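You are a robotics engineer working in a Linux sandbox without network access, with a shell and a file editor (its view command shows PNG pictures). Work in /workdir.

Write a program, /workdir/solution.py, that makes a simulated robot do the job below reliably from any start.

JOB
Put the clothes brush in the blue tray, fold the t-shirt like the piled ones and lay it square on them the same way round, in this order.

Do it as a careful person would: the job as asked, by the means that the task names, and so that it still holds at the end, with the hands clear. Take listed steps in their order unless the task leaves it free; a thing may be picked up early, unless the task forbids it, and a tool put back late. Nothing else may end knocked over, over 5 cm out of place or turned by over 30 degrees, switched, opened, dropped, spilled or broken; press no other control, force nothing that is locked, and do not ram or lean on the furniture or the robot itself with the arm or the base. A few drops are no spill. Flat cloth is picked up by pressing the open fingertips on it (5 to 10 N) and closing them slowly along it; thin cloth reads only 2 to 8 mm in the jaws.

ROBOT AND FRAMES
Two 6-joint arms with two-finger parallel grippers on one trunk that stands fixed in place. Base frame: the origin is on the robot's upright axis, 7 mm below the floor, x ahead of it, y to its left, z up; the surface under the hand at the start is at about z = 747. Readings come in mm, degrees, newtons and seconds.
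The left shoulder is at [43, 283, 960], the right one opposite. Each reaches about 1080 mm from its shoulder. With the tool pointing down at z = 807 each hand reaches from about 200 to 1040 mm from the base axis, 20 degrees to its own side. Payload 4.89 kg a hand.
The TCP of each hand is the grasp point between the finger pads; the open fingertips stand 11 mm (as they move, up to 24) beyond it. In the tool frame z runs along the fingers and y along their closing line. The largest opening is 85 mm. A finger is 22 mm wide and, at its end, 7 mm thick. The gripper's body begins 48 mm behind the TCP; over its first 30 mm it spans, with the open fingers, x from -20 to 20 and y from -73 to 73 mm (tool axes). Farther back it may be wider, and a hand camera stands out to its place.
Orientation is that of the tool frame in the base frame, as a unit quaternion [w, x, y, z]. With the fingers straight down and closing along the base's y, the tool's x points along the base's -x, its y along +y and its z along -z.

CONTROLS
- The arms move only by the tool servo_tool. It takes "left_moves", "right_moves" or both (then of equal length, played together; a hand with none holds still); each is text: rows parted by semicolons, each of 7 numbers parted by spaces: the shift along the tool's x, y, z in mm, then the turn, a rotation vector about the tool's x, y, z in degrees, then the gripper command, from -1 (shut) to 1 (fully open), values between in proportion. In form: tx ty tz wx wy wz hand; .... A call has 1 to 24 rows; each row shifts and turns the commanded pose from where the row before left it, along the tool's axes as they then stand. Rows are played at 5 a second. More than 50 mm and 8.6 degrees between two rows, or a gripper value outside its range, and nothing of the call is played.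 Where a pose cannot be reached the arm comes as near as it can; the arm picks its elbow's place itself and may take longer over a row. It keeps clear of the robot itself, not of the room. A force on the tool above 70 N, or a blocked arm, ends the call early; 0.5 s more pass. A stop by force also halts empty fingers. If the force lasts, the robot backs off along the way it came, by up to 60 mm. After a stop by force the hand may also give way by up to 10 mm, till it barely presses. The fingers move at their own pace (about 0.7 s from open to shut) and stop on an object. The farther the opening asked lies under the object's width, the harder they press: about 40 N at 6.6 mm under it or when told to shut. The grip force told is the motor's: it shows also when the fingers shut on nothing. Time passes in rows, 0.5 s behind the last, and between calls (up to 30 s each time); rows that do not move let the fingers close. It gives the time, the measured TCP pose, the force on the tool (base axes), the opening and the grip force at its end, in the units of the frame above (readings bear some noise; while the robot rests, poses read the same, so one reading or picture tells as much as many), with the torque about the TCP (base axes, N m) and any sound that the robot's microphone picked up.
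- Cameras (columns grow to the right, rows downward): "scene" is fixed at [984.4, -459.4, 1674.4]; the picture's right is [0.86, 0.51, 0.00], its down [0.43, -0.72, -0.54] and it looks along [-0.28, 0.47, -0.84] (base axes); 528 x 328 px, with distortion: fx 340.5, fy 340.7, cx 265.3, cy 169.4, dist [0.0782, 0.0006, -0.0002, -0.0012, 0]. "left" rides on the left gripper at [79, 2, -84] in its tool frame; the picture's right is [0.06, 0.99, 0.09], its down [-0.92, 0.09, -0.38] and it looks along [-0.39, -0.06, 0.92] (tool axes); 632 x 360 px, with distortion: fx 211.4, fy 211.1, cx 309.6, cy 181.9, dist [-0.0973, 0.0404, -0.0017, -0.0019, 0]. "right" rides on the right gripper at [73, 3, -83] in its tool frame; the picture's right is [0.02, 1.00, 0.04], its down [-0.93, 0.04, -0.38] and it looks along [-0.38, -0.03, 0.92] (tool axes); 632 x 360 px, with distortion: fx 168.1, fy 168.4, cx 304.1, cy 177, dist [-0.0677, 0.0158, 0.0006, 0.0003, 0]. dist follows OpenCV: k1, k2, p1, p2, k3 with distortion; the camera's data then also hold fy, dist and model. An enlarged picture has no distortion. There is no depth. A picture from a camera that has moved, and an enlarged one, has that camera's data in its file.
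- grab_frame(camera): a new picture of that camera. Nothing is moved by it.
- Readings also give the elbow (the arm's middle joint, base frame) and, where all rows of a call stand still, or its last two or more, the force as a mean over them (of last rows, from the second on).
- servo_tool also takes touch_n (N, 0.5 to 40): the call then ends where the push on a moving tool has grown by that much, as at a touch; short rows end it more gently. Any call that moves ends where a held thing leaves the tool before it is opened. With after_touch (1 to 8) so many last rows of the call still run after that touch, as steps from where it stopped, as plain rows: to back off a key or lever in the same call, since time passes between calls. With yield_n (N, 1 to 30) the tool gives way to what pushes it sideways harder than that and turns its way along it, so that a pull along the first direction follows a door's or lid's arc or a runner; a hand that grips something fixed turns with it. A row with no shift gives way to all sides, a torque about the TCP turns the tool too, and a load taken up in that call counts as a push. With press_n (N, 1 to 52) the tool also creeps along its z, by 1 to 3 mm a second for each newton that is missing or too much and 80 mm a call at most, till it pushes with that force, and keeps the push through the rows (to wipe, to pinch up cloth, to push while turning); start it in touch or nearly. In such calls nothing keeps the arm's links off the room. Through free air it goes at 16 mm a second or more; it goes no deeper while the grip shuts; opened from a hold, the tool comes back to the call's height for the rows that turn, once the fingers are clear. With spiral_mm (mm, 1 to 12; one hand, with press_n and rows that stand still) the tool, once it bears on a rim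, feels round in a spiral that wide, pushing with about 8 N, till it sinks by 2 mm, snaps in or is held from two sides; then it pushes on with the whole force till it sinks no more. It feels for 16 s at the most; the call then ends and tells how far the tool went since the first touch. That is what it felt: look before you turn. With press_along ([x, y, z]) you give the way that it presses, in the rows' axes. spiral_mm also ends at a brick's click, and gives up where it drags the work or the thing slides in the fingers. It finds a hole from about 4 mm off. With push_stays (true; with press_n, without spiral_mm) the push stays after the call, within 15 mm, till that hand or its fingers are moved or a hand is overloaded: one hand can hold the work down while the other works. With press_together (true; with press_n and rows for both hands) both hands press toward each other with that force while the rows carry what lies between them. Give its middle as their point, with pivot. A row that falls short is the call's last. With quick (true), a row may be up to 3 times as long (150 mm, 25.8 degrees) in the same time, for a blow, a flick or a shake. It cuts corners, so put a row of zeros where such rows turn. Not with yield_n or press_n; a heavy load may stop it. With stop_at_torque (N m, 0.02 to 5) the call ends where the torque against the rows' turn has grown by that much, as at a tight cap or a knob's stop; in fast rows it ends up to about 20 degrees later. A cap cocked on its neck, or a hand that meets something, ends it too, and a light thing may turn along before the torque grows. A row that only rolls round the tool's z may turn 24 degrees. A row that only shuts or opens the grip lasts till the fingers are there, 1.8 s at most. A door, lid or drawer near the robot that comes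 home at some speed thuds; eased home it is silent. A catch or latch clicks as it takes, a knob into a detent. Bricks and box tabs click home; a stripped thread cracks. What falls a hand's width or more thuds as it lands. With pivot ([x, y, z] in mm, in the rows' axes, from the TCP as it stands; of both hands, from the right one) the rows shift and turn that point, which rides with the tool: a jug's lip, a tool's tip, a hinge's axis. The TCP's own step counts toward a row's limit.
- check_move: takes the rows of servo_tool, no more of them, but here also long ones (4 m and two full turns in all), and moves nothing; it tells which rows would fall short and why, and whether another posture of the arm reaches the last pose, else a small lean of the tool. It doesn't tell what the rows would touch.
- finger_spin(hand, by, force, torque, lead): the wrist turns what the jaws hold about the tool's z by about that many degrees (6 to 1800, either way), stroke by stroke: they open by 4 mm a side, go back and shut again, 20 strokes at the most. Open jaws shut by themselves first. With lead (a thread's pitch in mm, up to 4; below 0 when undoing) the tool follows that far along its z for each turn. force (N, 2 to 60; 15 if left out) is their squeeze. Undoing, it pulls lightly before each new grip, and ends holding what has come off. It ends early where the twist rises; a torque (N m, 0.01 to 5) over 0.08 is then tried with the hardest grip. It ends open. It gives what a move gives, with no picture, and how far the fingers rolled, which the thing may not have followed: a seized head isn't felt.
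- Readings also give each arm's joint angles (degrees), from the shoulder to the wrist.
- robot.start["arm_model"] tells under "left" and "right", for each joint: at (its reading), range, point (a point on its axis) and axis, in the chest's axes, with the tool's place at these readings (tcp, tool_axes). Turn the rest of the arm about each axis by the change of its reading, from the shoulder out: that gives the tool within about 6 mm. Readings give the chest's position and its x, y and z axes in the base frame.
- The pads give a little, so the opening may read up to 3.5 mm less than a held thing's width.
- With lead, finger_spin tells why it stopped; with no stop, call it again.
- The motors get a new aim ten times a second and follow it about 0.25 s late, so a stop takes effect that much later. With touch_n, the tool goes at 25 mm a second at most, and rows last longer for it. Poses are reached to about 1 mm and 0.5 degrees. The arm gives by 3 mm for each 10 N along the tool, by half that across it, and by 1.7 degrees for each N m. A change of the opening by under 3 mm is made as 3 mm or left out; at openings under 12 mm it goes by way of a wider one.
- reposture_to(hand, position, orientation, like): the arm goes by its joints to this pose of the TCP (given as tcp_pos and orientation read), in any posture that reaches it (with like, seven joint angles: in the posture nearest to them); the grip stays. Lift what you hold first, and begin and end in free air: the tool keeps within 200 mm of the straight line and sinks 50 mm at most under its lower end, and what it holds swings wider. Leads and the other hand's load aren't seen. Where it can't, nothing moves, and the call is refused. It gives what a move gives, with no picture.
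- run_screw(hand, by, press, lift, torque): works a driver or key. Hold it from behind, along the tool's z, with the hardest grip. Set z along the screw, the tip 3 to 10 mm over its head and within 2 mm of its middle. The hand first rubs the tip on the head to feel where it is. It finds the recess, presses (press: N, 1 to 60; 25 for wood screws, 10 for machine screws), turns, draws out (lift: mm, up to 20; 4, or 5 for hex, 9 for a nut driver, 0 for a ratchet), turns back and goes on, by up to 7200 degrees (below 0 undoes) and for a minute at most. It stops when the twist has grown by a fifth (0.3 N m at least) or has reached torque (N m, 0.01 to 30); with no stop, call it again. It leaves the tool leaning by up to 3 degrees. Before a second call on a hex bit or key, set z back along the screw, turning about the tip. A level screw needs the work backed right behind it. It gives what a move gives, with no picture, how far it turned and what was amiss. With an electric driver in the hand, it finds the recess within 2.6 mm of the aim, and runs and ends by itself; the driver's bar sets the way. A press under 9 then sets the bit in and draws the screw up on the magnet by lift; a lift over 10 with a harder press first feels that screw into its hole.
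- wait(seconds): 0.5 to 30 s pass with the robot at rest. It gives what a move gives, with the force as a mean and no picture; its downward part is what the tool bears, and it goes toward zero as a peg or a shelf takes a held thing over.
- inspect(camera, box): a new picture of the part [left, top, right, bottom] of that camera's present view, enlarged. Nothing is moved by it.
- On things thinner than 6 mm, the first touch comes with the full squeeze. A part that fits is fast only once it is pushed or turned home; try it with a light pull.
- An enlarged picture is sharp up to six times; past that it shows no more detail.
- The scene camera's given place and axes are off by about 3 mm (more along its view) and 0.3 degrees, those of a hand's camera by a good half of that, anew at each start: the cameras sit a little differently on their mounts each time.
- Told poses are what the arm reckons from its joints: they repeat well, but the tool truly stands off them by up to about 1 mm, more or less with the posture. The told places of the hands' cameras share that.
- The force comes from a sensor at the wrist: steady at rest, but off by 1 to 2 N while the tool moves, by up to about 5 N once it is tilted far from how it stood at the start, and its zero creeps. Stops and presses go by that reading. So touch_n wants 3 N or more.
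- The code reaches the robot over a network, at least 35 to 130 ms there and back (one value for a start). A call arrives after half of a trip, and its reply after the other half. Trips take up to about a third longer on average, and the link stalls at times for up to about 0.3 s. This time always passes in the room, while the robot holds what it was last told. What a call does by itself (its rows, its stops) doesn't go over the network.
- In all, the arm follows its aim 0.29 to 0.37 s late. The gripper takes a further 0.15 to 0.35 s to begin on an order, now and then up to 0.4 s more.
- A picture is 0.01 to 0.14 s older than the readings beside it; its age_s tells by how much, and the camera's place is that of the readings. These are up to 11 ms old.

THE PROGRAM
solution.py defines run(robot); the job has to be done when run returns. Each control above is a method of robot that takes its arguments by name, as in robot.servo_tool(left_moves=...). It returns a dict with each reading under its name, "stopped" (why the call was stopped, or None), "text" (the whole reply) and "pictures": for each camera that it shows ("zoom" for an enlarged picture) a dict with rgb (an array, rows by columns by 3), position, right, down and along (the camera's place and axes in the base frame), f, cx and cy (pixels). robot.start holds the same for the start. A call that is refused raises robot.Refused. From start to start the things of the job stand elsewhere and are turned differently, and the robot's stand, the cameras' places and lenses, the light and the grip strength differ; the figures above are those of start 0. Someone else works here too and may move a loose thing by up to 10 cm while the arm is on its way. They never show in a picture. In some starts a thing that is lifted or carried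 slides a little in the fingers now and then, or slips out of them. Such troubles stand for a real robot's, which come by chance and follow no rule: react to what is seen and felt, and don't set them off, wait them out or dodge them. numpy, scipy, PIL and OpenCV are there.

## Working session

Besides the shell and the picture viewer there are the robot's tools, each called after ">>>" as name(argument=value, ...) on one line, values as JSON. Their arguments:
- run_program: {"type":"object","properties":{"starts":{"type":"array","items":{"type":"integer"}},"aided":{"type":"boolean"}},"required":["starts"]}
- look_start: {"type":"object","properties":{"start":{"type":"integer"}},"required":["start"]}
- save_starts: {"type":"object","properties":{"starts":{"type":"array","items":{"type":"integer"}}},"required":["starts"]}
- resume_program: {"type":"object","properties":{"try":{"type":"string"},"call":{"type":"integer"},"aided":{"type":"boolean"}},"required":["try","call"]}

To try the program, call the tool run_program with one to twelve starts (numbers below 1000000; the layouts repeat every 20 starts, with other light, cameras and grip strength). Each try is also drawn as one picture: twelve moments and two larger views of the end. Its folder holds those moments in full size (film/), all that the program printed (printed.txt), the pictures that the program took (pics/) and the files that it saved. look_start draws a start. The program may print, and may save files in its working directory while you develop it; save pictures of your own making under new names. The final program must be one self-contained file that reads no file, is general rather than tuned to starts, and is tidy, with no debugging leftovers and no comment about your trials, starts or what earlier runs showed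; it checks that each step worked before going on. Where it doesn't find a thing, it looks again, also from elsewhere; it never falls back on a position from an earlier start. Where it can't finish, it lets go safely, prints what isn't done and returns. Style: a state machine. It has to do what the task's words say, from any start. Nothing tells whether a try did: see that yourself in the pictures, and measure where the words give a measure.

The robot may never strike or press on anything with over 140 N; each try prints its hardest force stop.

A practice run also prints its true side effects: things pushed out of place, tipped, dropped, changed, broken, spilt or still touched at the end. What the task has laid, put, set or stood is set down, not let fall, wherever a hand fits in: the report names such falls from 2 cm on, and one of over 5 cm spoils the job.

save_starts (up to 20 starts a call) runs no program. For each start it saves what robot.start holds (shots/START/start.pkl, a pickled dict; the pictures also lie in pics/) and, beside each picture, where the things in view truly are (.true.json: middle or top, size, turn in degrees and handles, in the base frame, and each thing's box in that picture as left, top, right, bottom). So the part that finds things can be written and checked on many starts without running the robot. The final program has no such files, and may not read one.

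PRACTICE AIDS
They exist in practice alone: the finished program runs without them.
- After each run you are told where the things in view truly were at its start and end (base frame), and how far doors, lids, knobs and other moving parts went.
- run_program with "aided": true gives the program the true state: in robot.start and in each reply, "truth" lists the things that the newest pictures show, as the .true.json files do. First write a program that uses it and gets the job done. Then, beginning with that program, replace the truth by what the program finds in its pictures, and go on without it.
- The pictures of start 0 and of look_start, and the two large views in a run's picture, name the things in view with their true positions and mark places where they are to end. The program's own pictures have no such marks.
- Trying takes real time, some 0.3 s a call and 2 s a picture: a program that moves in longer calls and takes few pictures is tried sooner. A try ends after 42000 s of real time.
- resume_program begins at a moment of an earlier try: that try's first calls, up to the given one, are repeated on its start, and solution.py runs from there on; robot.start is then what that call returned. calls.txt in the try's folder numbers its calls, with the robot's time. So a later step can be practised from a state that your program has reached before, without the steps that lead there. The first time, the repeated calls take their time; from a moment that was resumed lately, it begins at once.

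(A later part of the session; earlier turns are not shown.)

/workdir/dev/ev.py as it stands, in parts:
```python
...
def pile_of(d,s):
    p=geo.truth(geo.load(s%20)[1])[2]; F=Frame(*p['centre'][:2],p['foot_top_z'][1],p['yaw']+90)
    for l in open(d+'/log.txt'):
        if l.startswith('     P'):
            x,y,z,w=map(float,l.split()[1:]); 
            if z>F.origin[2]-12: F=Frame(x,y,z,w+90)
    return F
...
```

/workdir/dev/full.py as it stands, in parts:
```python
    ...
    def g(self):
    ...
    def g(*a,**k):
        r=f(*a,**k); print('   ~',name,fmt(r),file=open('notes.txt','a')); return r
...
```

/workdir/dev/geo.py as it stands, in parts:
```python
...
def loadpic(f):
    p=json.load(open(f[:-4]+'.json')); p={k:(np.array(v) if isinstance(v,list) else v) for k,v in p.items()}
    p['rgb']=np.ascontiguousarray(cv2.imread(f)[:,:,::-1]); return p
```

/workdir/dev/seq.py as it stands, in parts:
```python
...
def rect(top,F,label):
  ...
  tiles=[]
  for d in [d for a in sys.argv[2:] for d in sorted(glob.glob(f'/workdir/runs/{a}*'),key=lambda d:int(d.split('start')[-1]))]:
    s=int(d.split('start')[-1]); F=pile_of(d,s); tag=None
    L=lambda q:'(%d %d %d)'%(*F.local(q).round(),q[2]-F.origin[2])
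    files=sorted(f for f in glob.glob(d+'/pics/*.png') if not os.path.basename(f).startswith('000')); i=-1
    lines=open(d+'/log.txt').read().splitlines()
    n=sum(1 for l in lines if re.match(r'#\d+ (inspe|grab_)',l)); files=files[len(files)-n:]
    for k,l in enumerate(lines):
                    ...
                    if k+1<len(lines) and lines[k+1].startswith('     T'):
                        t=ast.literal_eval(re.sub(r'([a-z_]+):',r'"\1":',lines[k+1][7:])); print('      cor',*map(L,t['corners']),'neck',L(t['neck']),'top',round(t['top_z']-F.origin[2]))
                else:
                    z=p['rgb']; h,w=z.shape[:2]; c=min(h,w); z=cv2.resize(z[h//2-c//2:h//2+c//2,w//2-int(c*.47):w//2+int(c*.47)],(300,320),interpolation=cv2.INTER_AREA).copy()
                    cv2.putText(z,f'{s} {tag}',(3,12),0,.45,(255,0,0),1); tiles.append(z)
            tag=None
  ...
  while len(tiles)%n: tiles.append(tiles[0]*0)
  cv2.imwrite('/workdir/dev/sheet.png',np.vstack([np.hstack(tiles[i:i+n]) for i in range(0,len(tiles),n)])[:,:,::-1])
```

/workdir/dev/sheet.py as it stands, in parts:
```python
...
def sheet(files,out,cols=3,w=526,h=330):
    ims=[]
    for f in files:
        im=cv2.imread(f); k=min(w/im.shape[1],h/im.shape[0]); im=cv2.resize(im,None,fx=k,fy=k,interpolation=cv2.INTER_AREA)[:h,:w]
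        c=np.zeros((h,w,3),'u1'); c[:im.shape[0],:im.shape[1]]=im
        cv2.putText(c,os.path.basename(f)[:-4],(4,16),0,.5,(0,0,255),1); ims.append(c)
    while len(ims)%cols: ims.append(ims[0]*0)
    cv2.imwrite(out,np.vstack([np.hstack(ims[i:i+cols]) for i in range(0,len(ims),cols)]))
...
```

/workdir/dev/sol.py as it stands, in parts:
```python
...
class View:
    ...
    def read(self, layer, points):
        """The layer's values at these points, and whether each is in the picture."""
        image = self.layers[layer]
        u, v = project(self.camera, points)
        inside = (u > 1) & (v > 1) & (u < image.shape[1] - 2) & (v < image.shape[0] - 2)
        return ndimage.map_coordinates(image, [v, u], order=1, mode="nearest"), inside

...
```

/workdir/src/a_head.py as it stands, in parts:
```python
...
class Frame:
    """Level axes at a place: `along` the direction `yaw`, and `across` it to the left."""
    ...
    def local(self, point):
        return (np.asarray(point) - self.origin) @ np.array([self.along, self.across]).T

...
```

>>> run_program(starts=[514,534,554,574,512,532,552,572,519,539,559,579], aided=true)

```text
start 514: the program ran to its end; ended at 305 s after 190 calls; force stops 0; side effects: none; picture: runs/034_start514/film.png
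truly, at the start (base frame, mm): clothes brush middle [380.0, -300.0, 748.0], turned 4.0 degrees; blue tray top [725.0, 375.0, 735.0], turned -73.0 degrees; yellow t-shirt middle [579.0, -59.0, 732.0], its own corners (two of the hem, then the upper outer ends) [[322.0, 127.0, 732.0], [316.0, -237.0, 733.0], [701.0, -336.0, 733.0], [711.0, 213.0, 733.0]], the middle of its top edge [803.0, -63.0, 732.0], 100% lying open; folded yellow t-shirt middle [481.0, 343.0, 782.0], turned -99.0 degrees; folded yellow t-shirt middle [482.0, 330.0, 761.0], turned -98.0 degrees; folded yellow t-shirt middle [488.0, 333.0, 740.0], turned -101.0 degrees; blue tray middle [725.0, 375.0, 742.0], turned -73.0 degrees
truly, at the end (base frame, mm): clothes brush middle [726.0, 381.0, 753.0], turned 108.0 degrees; blue tray top [731.0, 381.0, 735.0], turned -69.0 degrees; yellow t-shirt middle [476.0, 347.0, 806.0], its own corners (two of the hem, then the upper outer ends) [[591.0, 389.0, 802.0], [566.0, 278.0, 798.0], [552.0, 343.0, 798.0], [542.0, 331.0, 805.0]], the middle of its top edge [599.0, 317.0, 793.0], 30% lying open
truly, parts that move: brown carton back top flap turns from 90 (shut) to 0 (open) degrees: 0 at the start, 0 to 0 on the way, 0 at the end; brown carton back wall turns from 90 (shut) to 0 (open) degrees: 178 at the start, 178 to 178 on the way, 178 at the end
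carry_brush: stopped in row 24 (left hand): the held thing left the tool; the commanded pose is now the measured one
grasp_brush: the fingers met something beside the brush
grasp_brush: the fingers met something beside the brush
real 2141

start 534: the program ran to its end; ended at 243 s after 135 calls; force stops 0; side effects: none; picture: runs/034_start534/film.png
truly, at the start (base frame, mm): clothes brush middle [380.0, -300.0, 748.0], turned 4.0 degrees; blue tray top [725.0, 375.0, 735.0], turned -73.0 degrees; yellow t-shirt middle [579.0, -59.0, 732.0], its own corners (two of the hem, then the upper outer ends) [[322.0, 127.0, 732.0], [316.0, -237.0, 733.0], [701.0, -336.0, 733.0], [711.0, 213.0, 733.0]], the middle of its top edge [803.0, -63.0, 732.0], 100% lying open; folded yellow t-shirt middle [481.0, 343.0, 782.0], turned -99.0 degrees; folded yellow t-shirt middle [482.0, 330.0, 761.0], turned -98.0 degrees; folded yellow t-shirt middle [488.0, 333.0, 740.0], turned -101.0 degrees; blue tray middle [725.0, 375.0, 742.0], turned -73.0 degrees
truly, at the end (base frame, mm): clothes brush middle [724.0, 378.0, 753.0], turned 107.0 degrees; blue tray top [725.0, 375.0, 735.0], turned -73.0 degrees; yellow t-shirt middle [497.0, 340.0, 807.0], its own corners (two of the hem, then the upper outer ends) [[594.0, 390.0, 804.0], [505.0, 231.0, 801.0], [577.0, 311.0, 793.0], [570.0, 332.0, 798.0]], the middle of its top edge [617.0, 340.0, 775.0], 29% lying open
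truly, parts that move: brown carton back top flap turns from 90 (shut) to 0 (open) degrees: 0 at the start, 0 to 0 on the way, 0 at the end; brown carton back wall turns from 90 (shut) to 0 (open) degrees: 178 at the start, 178 to 178 on the way, 178 at the end
real 2253

start 554: the program ran to its end; ended at 212 s after 126 calls; force stops 0; side effects: none; picture: runs/034_start554/film.png
truly, at the start (base frame, mm): clothes brush middle [380.0, -300.0, 748.0], turned 4.0 degrees; blue tray top [725.0, 375.0, 735.0], turned -73.0 degrees; yellow t-shirt middle [579.0, -59.0, 732.0], its own corners (two of the hem, then the upper outer ends) [[322.0, 127.0, 732.0], [316.0, -237.0, 733.0], [701.0, -336.0, 733.0], [711.0, 213.0, 733.0]], the middle of its top edge [803.0, -63.0, 732.0], 100% lying open; folded yellow t-shirt middle [481.0, 343.0, 782.0], turned -99.0 degrees; blue tray middle [725.0, 375.0, 742.0], turned -73.0 degrees; folded yellow t-shirt middle [482.0, 330.0, 761.0], turned -98.0 degrees; folded yellow t-shirt middle [488.0, 333.0, 740.0], turned -101.0 degrees
truly, at the end (base frame, mm): clothes brush middle [729.0, 375.0, 753.0], turned 107.0 degrees; blue tray top [725.0, 375.0, 735.0], turned -73.0 degrees; yellow t-shirt middle [467.0, 340.0, 805.0], its own corners (two of the hem, then the upper outer ends) [[574.0, 360.0, 799.0], [563.0, 284.0, 805.0], [520.0, 343.0, 797.0], [525.0, 296.0, 807.0]], the middle of its top edge [593.0, 325.0, 794.0], 28% lying open
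truly, parts that move: brown carton back wall turns from 90 (shut) to 0 (open) degrees: 178 at the start, 178 to 178 on the way, 178 at the end
real 1927

start 574: the program ran to its end; ended at 251 s after 144 calls; force stops 0; side effects: none; picture: runs/034_start574/film.png
truly, at the start (base frame, mm): clothes brush middle [380.0, -300.0, 748.0], turned 4.0 degrees; blue tray top [725.0, 375.0, 735.0], turned -73.0 degrees; yellow t-shirt middle [579.0, -59.0, 732.0], its own corners (two of the hem, then the upper outer ends) [[322.0, 127.0, 732.0], [316.0, -237.0, 733.0], [701.0, -336.0, 733.0], [711.0, 213.0, 733.0]], the middle of its top edge [803.0, -63.0, 732.0], 100% lying open; folded yellow t-shirt middle [481.0, 343.0, 782.0], turned -99.0 degrees; folded yellow t-shirt middle [482.0, 330.0, 761.0], turned -98.0 degrees; blue tray middle [725.0, 375.0, 742.0], turned -73.0 degrees; folded yellow t-shirt middle [488.0, 333.0, 740.0], turned -101.0 degrees
truly, at the end (base frame, mm): clothes brush middle [724.0, 376.0, 753.0], turned 106.0 degrees; blue tray top [725.0, 375.0, 735.0], turned -73.0 degrees; yellow t-shirt middle [483.0, 344.0, 806.0], its own corners (two of the hem, then the upper outer ends) [[599.0, 404.0, 799.0], [552.0, 245.0, 798.0], [540.0, 286.0, 796.0], [528.0, 337.0, 797.0]], the middle of its top edge [596.0, 331.0, 794.0], 30% lying open
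truly, parts that move: brown carton right wall turns from 90 (shut) to 0 (open) degrees: 2 at the start, 2 to 2 on the way, 2 at the end; brown carton back top flap turns from 90 (shut) to 0 (open) degrees: 0 at the start, 0 to 0 on the way, 0 at the end; brown carton back wall turns from 90 (shut) to 0 (open) degrees: 178 at the start, 178 to 178 on the way, 178 at the end
real 2151

start 512: the program ran to its end; ended at 258 s after 143 calls; force stops 0; side effects: none; picture: runs/034_start512/film.png
truly, at the start (base frame, mm): clothes brush middle [534.0, -315.0, 754.0], turned 0.0 degrees; blue tray top [759.0, 350.0, 741.0], turned -68.0 degrees; yellow t-shirt middle [638.0, -72.0, 739.0], its own corners (two of the hem, then the upper outer ends) [[362.0, 85.0, 738.0], [397.0, -278.0, 739.0], [790.0, -333.0, 739.0], [738.0, 213.0, 739.0]], the middle of its top edge [861.0, -51.0, 738.0], 100% lying open; folded yellow t-shirt middle [486.0, 350.0, 788.0], turned -54.0 degrees; blue tray middle [759.0, 350.0, 748.0], turned -68.0 degrees; folded yellow t-shirt middle [493.0, 345.0, 767.0], turned -53.0 degrees; folded yellow t-shirt middle [494.0, 354.0, 747.0], turned -56.0 degrees; red tape gun middle [527.0, 616.0, 765.0], turned -21.0 degrees
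truly, at the end (base frame, mm): clothes brush middle [760.0, 344.0, 759.0], turned -69.0 degrees; blue tray top [759.0, 350.0, 741.0], turned -68.0 degrees; yellow t-shirt middle [485.0, 342.0, 811.0], its own corners (two of the hem, then the upper outer ends) [[552.0, 426.0, 810.0], [586.0, 376.0, 808.0], [519.0, 380.0, 803.0], [549.0, 338.0, 813.0]], the middle of its top edge [589.0, 415.0, 798.0], 29% lying open
truly, parts that move: brown carton back wall turns from 90 (shut) to 0 (open) degrees: 178 at the start, 178 to 178 on the way, 178 at the end; brown carton back bottom flap turns from 90 (shut) to 0 (open) degrees: 0 at the start, 0 to 0 on the way, 0 at the end; brown carton back top flap turns from 90 (shut) to 0 (open) degrees: 0 at the start, 0 to 0 on the way, 0 at the end
real 2216

start 532: the program ran to its end; ended at 262 s after 144 calls; force stops 0; side effects: none; picture: runs/034_start532/film.png
truly, at the start (base frame, mm): clothes brush middle [534.0, -315.0, 754.0], turned 0.0 degrees; blue tray top [759.0, 350.0, 741.0], turned -68.0 degrees; yellow t-shirt middle [638.0, -72.0, 739.0], its own corners (two of the hem, then the upper outer ends) [[362.0, 85.0, 738.0], [397.0, -278.0, 739.0], [790.0, -333.0, 739.0], [738.0, 213.0, 739.0]], the middle of its top edge [861.0, -51.0, 738.0], 100% lying open; folded yellow t-shirt middle [486.0, 350.0, 788.0], turned -54.0 degrees; folded yellow t-shirt middle [493.0, 345.0, 767.0], turned -53.0 degrees; folded yellow t-shirt middle [494.0, 354.0, 747.0], turned -56.0 degrees; blue tray middle [759.0, 350.0, 748.0], turned -68.0 degrees
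truly, at the end (base frame, mm): clothes brush middle [761.0, 346.0, 759.0], turned -69.0 degrees; blue tray top [759.0, 350.0, 741.0], turned -68.0 degrees; yellow t-shirt middle [504.0, 338.0, 812.0], its own corners (two of the hem, then the upper outer ends) [[543.0, 436.0, 800.0], [615.0, 309.0, 788.0], [607.0, 368.0, 800.0], [536.0, 384.0, 815.0]], the middle of its top edge [608.0, 406.0, 789.0], 30% lying open
truly, parts that move: brown carton back bottom flap turns from 90 (shut) to 0 (open) degrees: 0 at the start, 0 to 0 on the way, 0 at the end; brown carton back top flap turns from 90 (shut) to 0 (open) degrees: 0 at the start, 0 to 0 on the way, 0 at the end
Stopped: the t-shirt hangs over the pile's edge. Not done: lay it square on the pile.
real 1999

start 552: the program ran to its end; ended at 258 s after 144 calls; force stops 0; side effects: none; picture: runs/034_start552/film.png
truly, at the start (base frame, mm): clothes brush middle [534.0, -315.0, 754.0], turned 0.0 degrees; blue tray top [759.0, 350.0, 741.0], turned -68.0 degrees; yellow t-shirt middle [638.0, -72.0, 739.0], its own corners (two of the hem, then the upper outer ends) [[362.0, 85.0, 738.0], [397.0, -278.0, 739.0], [791.0, -333.0, 739.0], [738.0, 214.0, 739.0]], the middle of its top edge [861.0, -50.0, 738.0], 100% lying open; blue tray middle [759.0, 350.0, 748.0], turned -68.0 degrees; folded yellow t-shirt middle [486.0, 350.0, 788.0], turned -54.0 degrees; folded yellow t-shirt middle [492.0, 346.0, 767.0], turned -53.0 degrees; folded yellow t-shirt middle [494.0, 354.0, 747.0], turned -56.0 degrees; red tape gun middle [527.0, 616.0, 765.0], turned -21.0 degrees
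truly, at the end (base frame, mm): clothes brush middle [761.0, 352.0, 759.0], turned -68.0 degrees; blue tray top [759.0, 350.0, 741.0], turned -68.0 degrees; yellow t-shirt middle [466.0, 331.0, 810.0], its own corners (two of the hem, then the upper outer ends) [[545.0, 433.0, 805.0], [581.0, 369.0, 809.0], [490.0, 377.0, 804.0], [530.0, 362.0, 810.0]], the middle of its top edge [566.0, 390.0, 806.0], 29% lying open
truly, parts that move: brown carton right wall turns from 90 (shut) to 0 (open) degrees: 2 at the start, 2 to 2 on the way, 2 at the end; brown carton right top flap turns from 90 (shut) to 0 (open) degrees: -0 at the start, -0 to -0 on the way, -0 at the end; brown carton back wall turns from 90 (shut) to 0 (open) degrees: 178 at the start, 178 to 178 on the way, 178 at the end; brown carton back top flap turns from 90 (shut) to 0 (open) degrees: 0 at the start, 0 to 0 on the way, 0 at the end
Stopped: the t-shirt lies askew on the pile. Not done: lay it square on the pile.
real 2204

start 572: the program ran to its end; ended at 229 s after 134 calls; force stops 0; side effects: none; picture: runs/034_start572/film.png
truly, at the start (base frame, mm): clothes brush middle [534.0, -315.0, 754.0], turned 0.0 degrees; blue tray top [759.0, 350.0, 741.0], turned -68.0 degrees; yellow t-shirt middle [638.0, -72.0, 739.0], its own corners (two of the hem, then the upper outer ends) [[362.0, 85.0, 738.0], [397.0, -278.0, 739.0], [790.0, -333.0, 739.0], [738.0, 213.0, 739.0]], the middle of its top edge [861.0, -51.0, 738.0], 100% lying open; folded yellow t-shirt middle [486.0, 350.0, 788.0], turned -54.0 degrees; folded yellow t-shirt middle [493.0, 345.0, 767.0], turned -53.0 degrees; folded yellow t-shirt middle [494.0, 354.0, 747.0], turned -56.0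 degrees; blue tray middle [759.0, 350.0, 748.0], turned -68.0 degrees
truly, at the end (base frame, mm): clothes brush middle [759.0, 348.0, 759.0], turned -69.0 degrees; blue tray top [759.0, 350.0, 741.0], turned -68.0 degrees; yellow t-shirt middle [486.0, 347.0, 810.0], its own corners (two of the hem, then the upper outer ends) [[540.0, 442.0, 808.0], [581.0, 381.0, 807.0], [539.0, 376.0, 804.0], [552.0, 384.0, 807.0]], the middle of its top edge [587.0, 421.0, 796.0], 30% lying open
truly, parts that move: brown carton right wall turns from 90 (shut) to 0 (open) degrees: 2 at the start, 2 to 2 on the way, 2 at the end; brown carton right top flap turns from 90 (shut) to 0 (open) degrees: -0 at the start, -0 to -0 on the way, -0 at the end; brown carton back wall turns from 90 (shut) to 0 (open) degrees: 178 at the start, 178 to 178 on the way, 178 at the end; brown carton back top flap turns from 90 (shut) to 0 (open) degrees: 0 at the start, 0 to 0 on the way, 0 at the end
real 2066

start 519: the program ran to its end; ended at 126 s after 109 calls; force stops 0; side effects: none; picture: runs/034_start519/film.png
truly, at the start (base frame, mm): clothes brush middle [604.0, -369.0, 765.0], turned 17.0 degrees; blue tray top [843.0, 369.0, 752.0], turned -85.0 degrees; yellow t-shirt middle [710.0, -95.0, 751.0], its own corners (two of the hem, then the upper outer ends) [[445.0, 68.0, 749.0], [472.0, -296.0, 750.0], [835.0, -349.0, 765.0], [828.0, 184.0, 750.0]], the middle of its top edge [814.0, -76.0, 753.0], 91% lying open; folded yellow t-shirt middle [573.0, 328.0, 799.0], turned -63.0 degrees; folded yellow t-shirt middle [580.0, 322.0, 778.0], turned -62.0 degrees; folded yellow t-shirt middle [582.0, 332.0, 758.0], turned -65.0 degrees;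 blue tray middle [843.0, 369.0, 759.0], turned -85.0 degrees
truly, at the end (base frame, mm): clothes brush middle [841.0, 370.0, 770.0], turned -84.0 degrees; blue tray top [843.0, 369.0, 752.0], turned -85.0 degrees; yellow t-shirt middle [849.0, -115.0, 752.0], its own corners (two of the hem, then the upper outer ends) [[564.0, 7.0, 749.0], [642.0, -348.0, 751.0], [1004.0, -348.0, 768.0], [921.0, 177.0, 751.0]], the middle of its top edge [962.0, -84.0, 758.0], 91% lying open
fold_side: that is out of the arms' reach
stroke_flap: that is out of the arms' reach
stroke_flap: that is out of the arms' reach
stroke_flap: that is out of the arms' reach
stroke_flap: that is out of the arms' reach
stroke_flap: that is out of the arms' reach
stroke_flap: that is out of the arms' reach
stroke_flap: that is out of the arms' reach
stroke_flap: that is out of the arms' reach
Stopped: too many steps went wrong. Not done: fold the t-shirt, lay it square on the pile.
real 215

start 539: the program ran to its end; ended at 287 s after 171 calls; force stops 0; side effects: none; picture: runs/034_start539/film.png
truly, at the start (base frame, mm): clothes brush middle [604.0, -369.0, 765.0], turned 17.0 degrees; blue tray top [843.0, 369.0, 752.0], turned -85.0 degrees; yellow t-shirt middle [710.0, -95.0, 751.0], its own corners (two of the hem, then the upper outer ends) [[445.0, 68.0, 749.0], [472.0, -296.0, 750.0], [835.0, -349.0, 765.0], [828.0, 184.0, 750.0]], the middle of its top edge [814.0, -76.0, 753.0], 91% lying open; folded yellow t-shirt middle [573.0, 328.0, 799.0], turned -63.0 degrees; folded yellow t-shirt middle [580.0, 322.0, 778.0], turned -62.0 degrees; folded yellow t-shirt middle [582.0, 332.0, 758.0], turned -65.0 degrees; blue tray middle [843.0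, 369.0, 759.0], turned -85.0 degrees; red tape gun middle [588.0, 571.0, 776.0], turned -15.0 degrees
truly, at the end (base frame, mm): clothes brush middle [845.0, 367.0, 770.0], turned -84.0 degrees; blue tray top [843.0, 369.0, 752.0], turned -85.0 degrees; yellow t-shirt middle [587.0, 327.0, 821.0], its own corners (two of the hem, then the upper outer ends) [[664.0, 399.0, 812.0], [691.0, 335.0, 812.0], [656.0, 333.0, 829.0], [646.0, 329.0, 833.0]], the middle of its top edge [682.0, 392.0, 806.0], 28% lying open
truly, parts that move: brown carton right wall turns from 90 (shut) to 0 (open) degrees: 2 at the start, 2 to 2 on the way, 2 at the end; brown carton back wall turns from 90 (shut) to 0 (open) degrees: 178 at the start, 178 to 178 on the way, 178 at the end; brown carton back bottom flap turns from 90 (shut) to 0 (open) degrees: 0 at the start, 0 to 0 on the way, 0 at the end; brown carton back top flap turns from 90 (shut) to 0 (open) degrees: 0 at the start, 0 to 0 on the way, 0 at the end
real 2208

start 559: the program ran to its end; ended at 291 s after 171 calls; force stops 0; side effects: none; picture: runs/034_start559/film.png
truly, at the start (base frame, mm): clothes brush middle [604.0, -369.0, 765.0], turned 17.0 degrees; blue tray top [843.0, 369.0, 752.0], turned -85.0 degrees; yellow t-shirt middle [710.0, -95.0, 751.0], its own corners (two of the hem, then the upper outer ends) [[445.0, 68.0, 749.0], [472.0, -296.0, 750.0], [835.0, -349.0, 765.0], [828.0, 184.0, 750.0]], the middle of its top edge [814.0, -76.0, 753.0], 91% lying open; folded yellow t-shirt middle [573.0, 328.0, 799.0], turned -63.0 degrees; folded yellow t-shirt middle [580.0, 322.0, 778.0], turned -62.0 degrees; folded yellow t-shirt middle [582.0, 332.0,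 758.0], turned -65.0 degrees
truly, at the end (base frame, mm): clothes brush middle [841.0, 368.0, 770.0], turned -85.0 degrees; blue tray top [843.0, 369.0, 752.0], turned -85.0 degrees; yellow t-shirt middle [563.0, 317.0, 821.0], its own corners (two of the hem, then the upper outer ends) [[644.0, 388.0, 813.0], [669.0, 347.0, 814.0], [612.0, 348.0, 814.0], [621.0, 336.0, 828.0]], the middle of its top edge [661.0, 376.0, 811.0], 28% lying open
truly, parts that move: brown carton right bottom flap turns from 90 (shut) to 0 (open) degrees: -0 at the start, -0 to -0 on the way, -0 at the end; brown carton back wall turns from 90 (shut) to 0 (open) degrees: 178 at the start, 178 to 178 on the way, 178 at the end; brown carton back bottom flap turns from 90 (shut) to 0 (open) degrees: 0 at the start, 0 to 0 on the way, 0 at the end; brown carton back top flap turns from 90 (shut) to 0 (open) degrees: 0 at the start, 0 to 0 on the way, 0 at the end
carry_brush: stopped in row 3 (left hand): the held thing left the tool; the commanded pose is now the measured one
real 2154

start 579: the program ran to its end; ended at 270 s after 152 calls; force stops 0; side effects: none; picture: runs/034_start579/film.png
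truly, at the start (base frame, mm): clothes brush middle [604.0, -369.0, 765.0], turned 17.0 degrees; blue tray top [843.0, 369.0, 752.0], turned -85.0 degrees; yellow t-shirt middle [710.0, -95.0, 751.0], its own corners (two of the hem, then the upper outer ends) [[445.0, 68.0, 749.0], [472.0, -296.0, 750.0], [835.0, -349.0, 765.0], [828.0, 184.0, 750.0]], the middle of its top edge [814.0, -76.0, 753.0], 91% lying open; folded yellow t-shirt middle [573.0, 328.0, 799.0], turned -63.0 degrees; folded yellow t-shirt middle [580.0, 322.0, 778.0], turned -62.0 degrees; folded yellow t-shirt middle [582.0, 332.0, 758.0], turned -65.0 degrees; blue tray middle [843.0, 369.0, 759.0], turned -85.0 degrees
truly, at the end (base frame, mm): clothes brush middle [843.0, 364.0, 770.0], turned -84.0 degrees; blue tray top [843.0, 369.0, 752.0], turned -85.0 degrees; yellow t-shirt middle [582.0, 327.0, 824.0], its own corners (two of the hem, then the upper outer ends) [[652.0, 402.0, 816.0], [688.0, 342.0, 815.0], [626.0, 367.0, 817.0], [657.0, 344.0, 830.0]], the middle of its top edge [688.0, 379.0, 804.0], 28% lying open
truly, parts that move: brown carton right wall turns from 90 (shut) to 0 (open) degrees: 2 at the start, 2 to 2 on the way, 2 at the end; brown carton right top flap turns from 90 (shut) to 0 (open) degrees: -0 at the start, -0 to -0 on the way, -0 at the end; brown carton back wall turns from 90 (shut) to 0 (open) degrees: 178 at the start, 178 to 178 on the way, 178 at the end; brown carton back bottom flap turns from 90 (shut) to 0 (open) degrees: 0 at the start, 0 to 0 on the way, 0 at the end; brown carton back top flap turns from 90 (shut) to 0 (open) degrees: 0 at the start, 0 to 0 on the way, 0 at the end
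real 2289
```

```bash
cd /workdir; sed -n '/== examine_shirt/,/== recover/p' runs/034_start519/log.txt | grep -v '^     P' | grep -v inspe | uniq | cut -c1-240 | head -42
```

```text
== examine_shirt
#54 servo  real=88 t=83.3 | l [605.7,69.7,1273.9] F[-0.1,-0.2,-0.1] g85.3/0.0 | r [609.7,-272.1,1268.7] F[-0.3,-0.8,0.4] g85.3/0.1 
     T {corners: [[472,-296,752],[848,-356,758],[828,184,751],[445,68,749]],top_z: 780,own_corners: [[445,68,749],[472,-296,752],[835,-349,767],[828,184,751]],lies_open: 0.91,neck: [814,-75,754]}
   => examine_shirt shirt (458 -113 747 4.3) pile (572 327 804 27.3) tray (842 369 747 95.3) brush (842 370 747 95.7) table 747.3
== stroke_flap
#58 servo  real=93 t=87.5 | l [401.7,641.1,1241.0] F[-0.3,0.0,-0.2] g85.3/0.0 | r [755.4,-126.4,814.9] F[0.5,0.0,0.0] g0.0/34.5 
#60 servo  real=98 t=88.9 | l [401.7,641.0,1201.0] F[0.5,0.2,-0.5] g85.3/0.1 | r [756.0,-126.5,775.4] F[-0.3,0.4,-0.4] g0.0/34.4 
#61 servo  real=145 t=91.6 | l [401.8,641.0,1201.1] F[0.0,0.2,-0.8] g85.3/0.1 | r [952.3,-142.3,774.5] F[-1.5,0.3,2.3] g0.0/34.4 
   => stroke_flap shirt (458 -113 747 4.3) pile (572 327 804 27.3) tray (842 369 747 95.3) brush (842 370 747 95.7) table 747.3
== examine_shirt
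#63 servo  real=182 t=95.6 | l [607.0,69.0,1272.5] F[0.1,0.3,-0.1] g85.3/0.0 | r [606.6,-270.1,1268.9] F[0.5,0.0,-0.6] g85.3/0.1 
     T {corners: [[564,7,749],[642,-348,751],[1016,-356,758],[921,177,751]],top_z: 789,own_corners: [[564,7,749],[642,-348,751],[1004,-348,768],[921,177,751]],lies_open: 0.91,neck: [962,-84,758]}
   => examine_shirt shirt (601 -169 747 12.3) pile (572 327 804 27.3) tray (842 369 747 95.3) brush (842 370 747 95.7) table 747.3
== fold_side
   => fold_side shirt (601 -169 747 12.3) pile (572 327 804 27.3) tray (842 369 747 95.3) brush (842 370 747 95.7) table 747.3
== recover
== examine_shirt
#68 servo  real=187 t=99.4 | l [681.9,48.1,1232.7] F[-0.2,0.5,-0.3] g85.3/0.1 | r [683.1,-290.9,1229.6] F[0.3,-0.2,-0.2] g85.3/0.1 
     T {corners: [[564,7,749],[642,-348,751],[1016,-356,758],[921,177,751]],top_z: 789,own_corners: [[564,7,749],[642,-348,751],[1004,-348,768],[921,177,751]],lies_open: 0.91,neck: [962,-84,758]}
   => examine_shirt shirt (602 -169 747 12.3) pile (572 327 804 27.3) tray (842 369 747 95.3) brush (842 370 747 95.7) table 747.3
== stroke_flap
   => stroke_flap shirt (602 -169 747 12.3) pile (572 327 804 27.3) tray (842 369 747 95.3) brush (842 370 747 95.7) table 747.3
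== recover
== examine_shirt
#73 servo  real=190 t=102.4 | l [683.8,49.1,1233.1] F[0.3,0.5,-0.1] g85.3/0.0 | r [684.0,-290.6,1229.7] F[0.2,-0.3,-0.5] g85.3/0.1 
     T {corners: [[564,7,749],[642,-348,751],[1016,-356,758],[921,177,751]],top_z: 789,own_corners: [[564,7,749],[642,-348,751],[1004,-348,768],[921,177,751]],lies_open: 0.91,neck: [962,-84,758]}
   => examine_shirt shirt (602 -169 747 12.4) pile (572 327 804 27.3) tray (842 369 747 95.3) brush (842 370 747 95.7) table 747.3
== stroke_flap
   => stroke_flap shirt (602 -169 747 12.4) pile (572 327 804 27.3) tray (842 369 747 95.3) brush (842 370 747 95.7) table 747.3
== recover
== examine_shirt
#78 servo  real=193 t=105.5 | l [683.7,49.1,1233.0] F[-0.2,0.4,-0.5] g85.3/0.0 | r [684.0,-290.6,1229.7] F[0.0,-0.4,-0.4] g85.3/0.1 
     T {corners: [[564,7,749],[642,-348,751],[1016,-356,758],[921,177,751]],top_z: 789,own_corners: [[564,7,749],[642,-348,751],[1004,-348,768],[921,177,751]],lies_open: 0.91,neck: [962,-84,758]}
   => examine_shirt shirt (602 -169 747 12.4) pile (572 327 804 27.3) tray (842 369 747 95.3) brush (842 370 747 95.7) table 747.3
== stroke_flap
   => stroke_flap shirt (602 -169 747 12.4) pile (572 327 804 27.3) tray (842 369 747 95.3) brush (842 370 747 95.7) table 747.3
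== recover
== examine_shirt
#83 servo  real=197 t=108.5 | l [683.7,49.1,1233.0] F[0.1,0.5,-0.4] g85.3/0.2 | r [684.0,-290.6,1229.6] F[-0.1,-0.6,-0.5] g85.3/0.1 
     T {corners: [[564,7,749],[642,-348,751],[1016,-356,758],[921,177,751]],top_z: 789,own_corners: [[564,7,749],[642,-348,751],[1004,-348,768],[921,177,751]],lies_open: 0.91,neck: [962,-84,758]}
   => examine_shirt shirt (602 -169 747 12.4) pile (572 327 804 27.3) tray (842 369 747 95.3) brush (842 370 747 95.7) table 747.3
== stroke_flap
```

View /workdir/runs/034_start519/film.png

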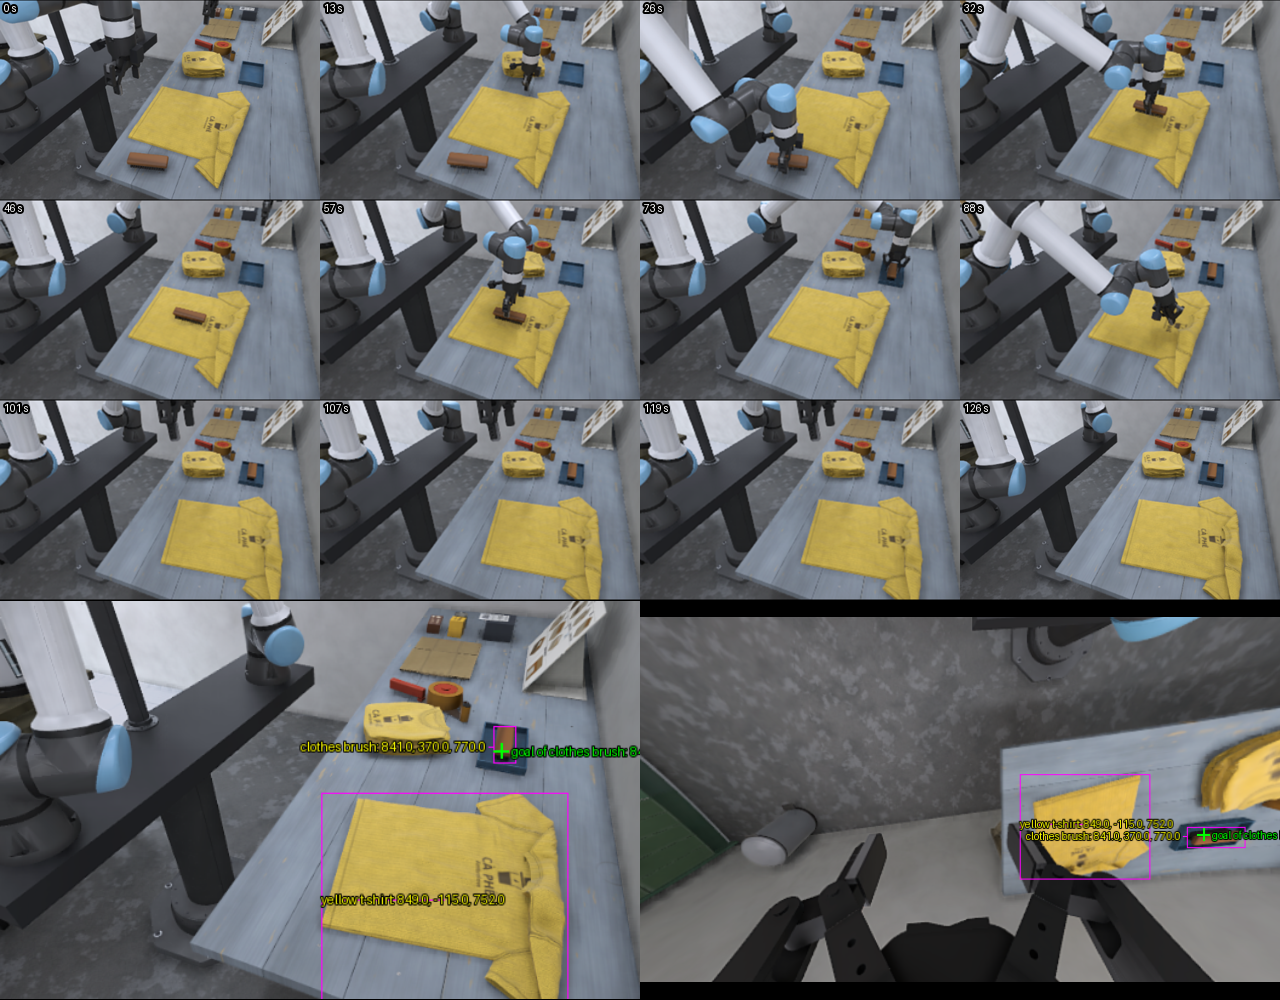

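```bash
cd /workdir/dev; cat > st.py <<'E'
import glob,re,numpy as np,sys
for d in sorted(glob.glob('../runs/0[2-9]*')):
    try: t=open(d+'/log.txt').read()
    except: continue
    if d.split('/')[-1]<sys.argv[1]: continue
    out=[]
    for m in re.finditer(r'== stroke_flap\n(.*?)=> stroke_flap shirt \((.*?)\).*?table ([0-9.]+).*?=> examine_shirt shirt \((.*?)\)',t,re.S):
        P=re.findall(r'\[([-0-9.,]+)\] F\[([-0-9.,]+)\] g0\.',m[1])
        if len(P)<3: continue
        a,b=(np.array(x.split(),float) for x in (m[2],m[4])); z=[float(p[0].split(',')[2])-24-float(m[3]) for p in P[-2:]]
        out.append('z %.1f %.1f Fz %s moved %d/%d'%(*z,P[-1][1].split(',')[2],np.linalg.norm((a-b)[:2]),abs(a[3]-b[3])))
    if out: print(d[8:11],d.split('start')[-1],int(d.split('start')[-1])%20,' | '.join(out))
E
python3 st.py 020
cat > pk.py <<'E'
# packet on the table, hanging states and the final state
from seq import *
T=lambda l:ast.literal_eval(re.sub(r'([a-z_]+):',r'"\1":',l[7:]))
tiles=[]; tags=sys.argv[1].split(',')
import io,contextlib
for d in [d for a in sys.argv[2:] for d in sorted(glob.glob(f'/workdir/runs/{a}*'),key=lambda d:int(d.split('start')[-1]))]:
    s=int(d.split('start')[-1]); F=pile_of(d,s); tag=None; got={}
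    files=sorted(f for f in glob.glob(d+'/pics/*.png') if not os.path.basename(f).startswith('000')); i=-1
    lines=open(d+'/log.txt').read().splitlines()+['']
    for k,l in enumerate(lines):
        if l.startswith('@@'):
            tag=l.split()[1]
            if tag=='packet' and 'packet' not in got: K=Frame(*map(float,l.split()[2:]))
        if ' servo ' in l: last=l
        if re.match(r'#\d+ (inspe|grab_)',l):
            i+=1
            if tag: got[tag]=(files[i],T(lines[k+1]) if lines[k+1].startswith('     T') else None,last)
            tag=None
    if 'top' not in got: continue
    out=str(s)
    for tag in ('hang','packet','over','top'):
        f,t,last=got.get(tag,(0,0,0))
        if not t: continue
        if tag in('hang','over'):
            z=np.mean([float(x) for x in re.findall(r',([0-9.]+)\] F',last)])-24
            out+=' | hang n%d h%d,%d w%d g%s'%(z-t['neck'][2],*(z-np.array(t['own_corners'])[:2,2]),np.linalg.norm(np.subtract(*t['own_corners'][:2])),','.join(re.findall(r' g([0-9]+)',last)))
        else:
            G=K if tag=='packet' else F; c=G.local(np.array(t['corners'])); L=lambda q:'(%d %d)'%tuple(G.local(q).round())
            out+=' | %s a%d b%d..%d neck%s hem%s%s top%d'%(tag,c[:,0].min(),c[:,1].min(),c[:,1].max(),L(t['neck']),*map(L,t['own_corners'][:2]),t['top_z']-G.origin[2])
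    print(out)
    for tag in tags:
        if tag not in got: tiles.append(np.zeros((320,300,3),'u1')); continue
        p=geo.loadpic(got[tag][0])
        if tag in('top','packet'):
            with contextlib.redirect_stdout(io.StringIO()): tiles.append(rect(p,K if tag=='packet' else F,f'{s} {tag}'))
        else:
            z=p['rgb']; h,w=z.shape[:2]; c=min(h,w); z=cv2.resize(z[h//2-c//2:h//2+c//2,w//2-int(c*.47):w//2+int(c*.47)],(300,320),interpolation=cv2.INTER_AREA).copy()
            cv2.putText(z,f'{s} {tag}',(3,12),0,.45,(255,0,0),1); tiles.append(z)
n=6 if 6%len(tags)==0 else 8
while len(tiles)%n: tiles.append(tiles[0]*0)
cv2.imwrite('/workdir/dev/sheet.png',np.vstack([np.hstack(tiles[i:i+n]) for i in range(0,len(tiles),n)])[:,:,::-1])
E
python3 pk.py packet,pinched,top 034
```

```text
021 421 1 z 9.5 7.9 Fz 0.4 moved 1/0
021 423 3 z 5.9 6.9 Fz 0.2 moved 1/0
021 428 8 z 5.4 6.8 Fz -0.2 moved 0/0
021 429 9 z 7.7 7.3 Fz -0.2 moved 0/0
021 430 10 z 6.2 7.6 Fz 0.4 moved 78/5 | z 6.8 7.9 Fz 0.2 moved 13/8 | z 7.2 7.9 Fz 0.3 moved 0/0
021 431 11 z 7.3 6.2 Fz -0.4 moved 72/1
021 433 13 z 4.6 6.1 Fz 0.0 moved 1/0
021 435 15 z 7.1 7.9 Fz -0.1 moved 1/0
022 440 0 z 7.5 6.2 Fz -0.3 moved 0/0
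022 441 1 z 8.6 7.0 Fz -0.2 moved 1/0
022 445 5 z 7.8 8.3 Fz 0.1 moved 1/0
022 447 7 z 7.4 8.3 Fz 0.3 moved 4/0
022 451 11 z 5.5 6.2 Fz 0.3 moved 0/0
022 453 13 z 5.0 6.3 Fz -0.1 moved 1/0
022 459 19 z 5.3 4.1 Fz 0.2 moved 2/0
023 463 3 z 6.3 6.8 Fz 0.2 moved 1/0
023 464 4 z 8.1 8.4 Fz -0.1 moved 1/0
023 465 5 z 6.8 6.9 Fz -0.1 moved 0/0
023 468 8 z 8.0 7.6 Fz -0.2 moved 1/0
023 469 9 z 8.0 7.3 Fz -0.1 moved 1/0
023 471 11 z 4.9 5.8 Fz 0.1 moved 42/0
023 475 15 z 5.4 5.3 Fz 0.0 moved 1/0
023 476 16 z 5.4 6.1 Fz -0.1 moved 1/0
024 481 1 z 8.5 7.6 Fz -0.1 moved 1/0
024 483 3 z 5.1 6.2 Fz 0.3 moved 1/0
024 485 5 z 7.6 7.6 Fz -0.4 moved 0/0
024 489 9 z 6.0 6.3 Fz 0.0 moved 1/0
024 496 16 z 6.6 6.3 Fz -0.4 moved 2/0
024 503 3 z 5.8 6.5 Fz -0.1 moved 2/0
024 516 16 z 7.7 7.7 Fz 0.0 moved 1/0
034 519 19 z 4.1 3.2 Fz 2.3 moved 153/8
034 539 19 z 6.5 6.5 Fz -0.7 moved 0/0
034 559 19 z 5.7 5.0 Fz -1.6 moved 1/0
034 579 19 z 7.5 7.9 Fz 0.2 moved 1/0
512 | hang n213 h211,210 w64 g6,7 | packet a-138 b-119..106 neck(102 -8) hem(80 22)(79 -45) top43 | hang n205 h203,206 w56 g6,5 | top a-119 b-116..95 neck(122 -8) hem(98 23)(96 -38) top39
514 | hang n213 h217,217 w98 g6,7 | packet a-134 b-126..118 neck(102 -10) hem(68 62)(65 -42) top53 | hang n212 h208,215 w106 g6,4 | top a-115 b-120..119 neck(121 -7) hem(101 63)(94 -51) top43
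532 | hang n211 h208,220 w86 g6,7 | packet a-100 b-138..106 neck(125 -16) hem(87 27)(74 -73) top42 | hang n225 h218,231 w137 g2,3 | top a-109 b-148..96 neck(132 -26) hem(97 36)(80 -109) top39
534 | hang n211 h218,205 w68 g6,6 | packet a-132 b-121..102 neck(105 -9) hem(84 49)(78 -32) top40 | hang n227 h230,243 w150 g3,3 | top a-95 b-112..109 neck(135 18) hem(104 64)(41 -107) top42
539 | hang n204 h221,213 w50 g6,6 | packet a-110 b-111..110 neck(114 18) hem(99 27)(89 -26) top36 | hang n205 h216,217 w70 g6,4 | top a-99 b-119..105 neck(126 8) hem(113 22)(108 -47) top34
552 | hang n209 h220,220 w81 g6,6 | packet a-123 b-111..123 neck(106 -6) hem(94 47)(91 -44) top40 | hang n187 h197,189 w60 g7,7 | top a-141 b-131..120 neck(88 -15) hem(97 32)(88 -40) top33
554 | hang n213 h208,205 w80 g6,6 | packet a-134 b-115..104 neck(105 4) hem(78 47)(83 -41) top40 | hang n205 h198,203 w73 g7,6 | top a-124 b-110..106 neck(113 0) hem(89 31)(90 -45) top38
559 | hang n204 h221,214 w52 g6,6 | packet a-111 b-110..106 neck(113 -3) hem(94 34)(94 -27) top36 | hang n179 h190,189 w42 g8,7 | top a-126 b-107..102 neck(100 3) hem(91 21)(94 -27) top34
572 | hang n210 h213,210 w52 g7,6 | packet a-122 b-113..120 neck(107 -3) hem(86 40)(80 -24) top42 | hang n213 h212,209 w69 g6,4 | top a-114 b-124..108 neck(123 -2) hem(98 43)(95 -31) top38
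574 | hang n211 h220,213 w72 g8,7 | packet a-121 b-128..99 neck(112 -22) hem(89 48)(91 -37) top39 | hang n221 h219,243 w165 g6,3 | top a-110 b-109..113 neck(115 6) hem(107 79)(85 -86) top40
579 | hang n207 h214,210 w67 g6,7 | packet a-134 b-127..100 neck(106 -7) hem(89 33)(77 -50) top40 | hang n206 h215,206 w71 g8,6 | top a-102 b-119..105 neck(126 -7) hem(104 30)(109 -40) top38
```

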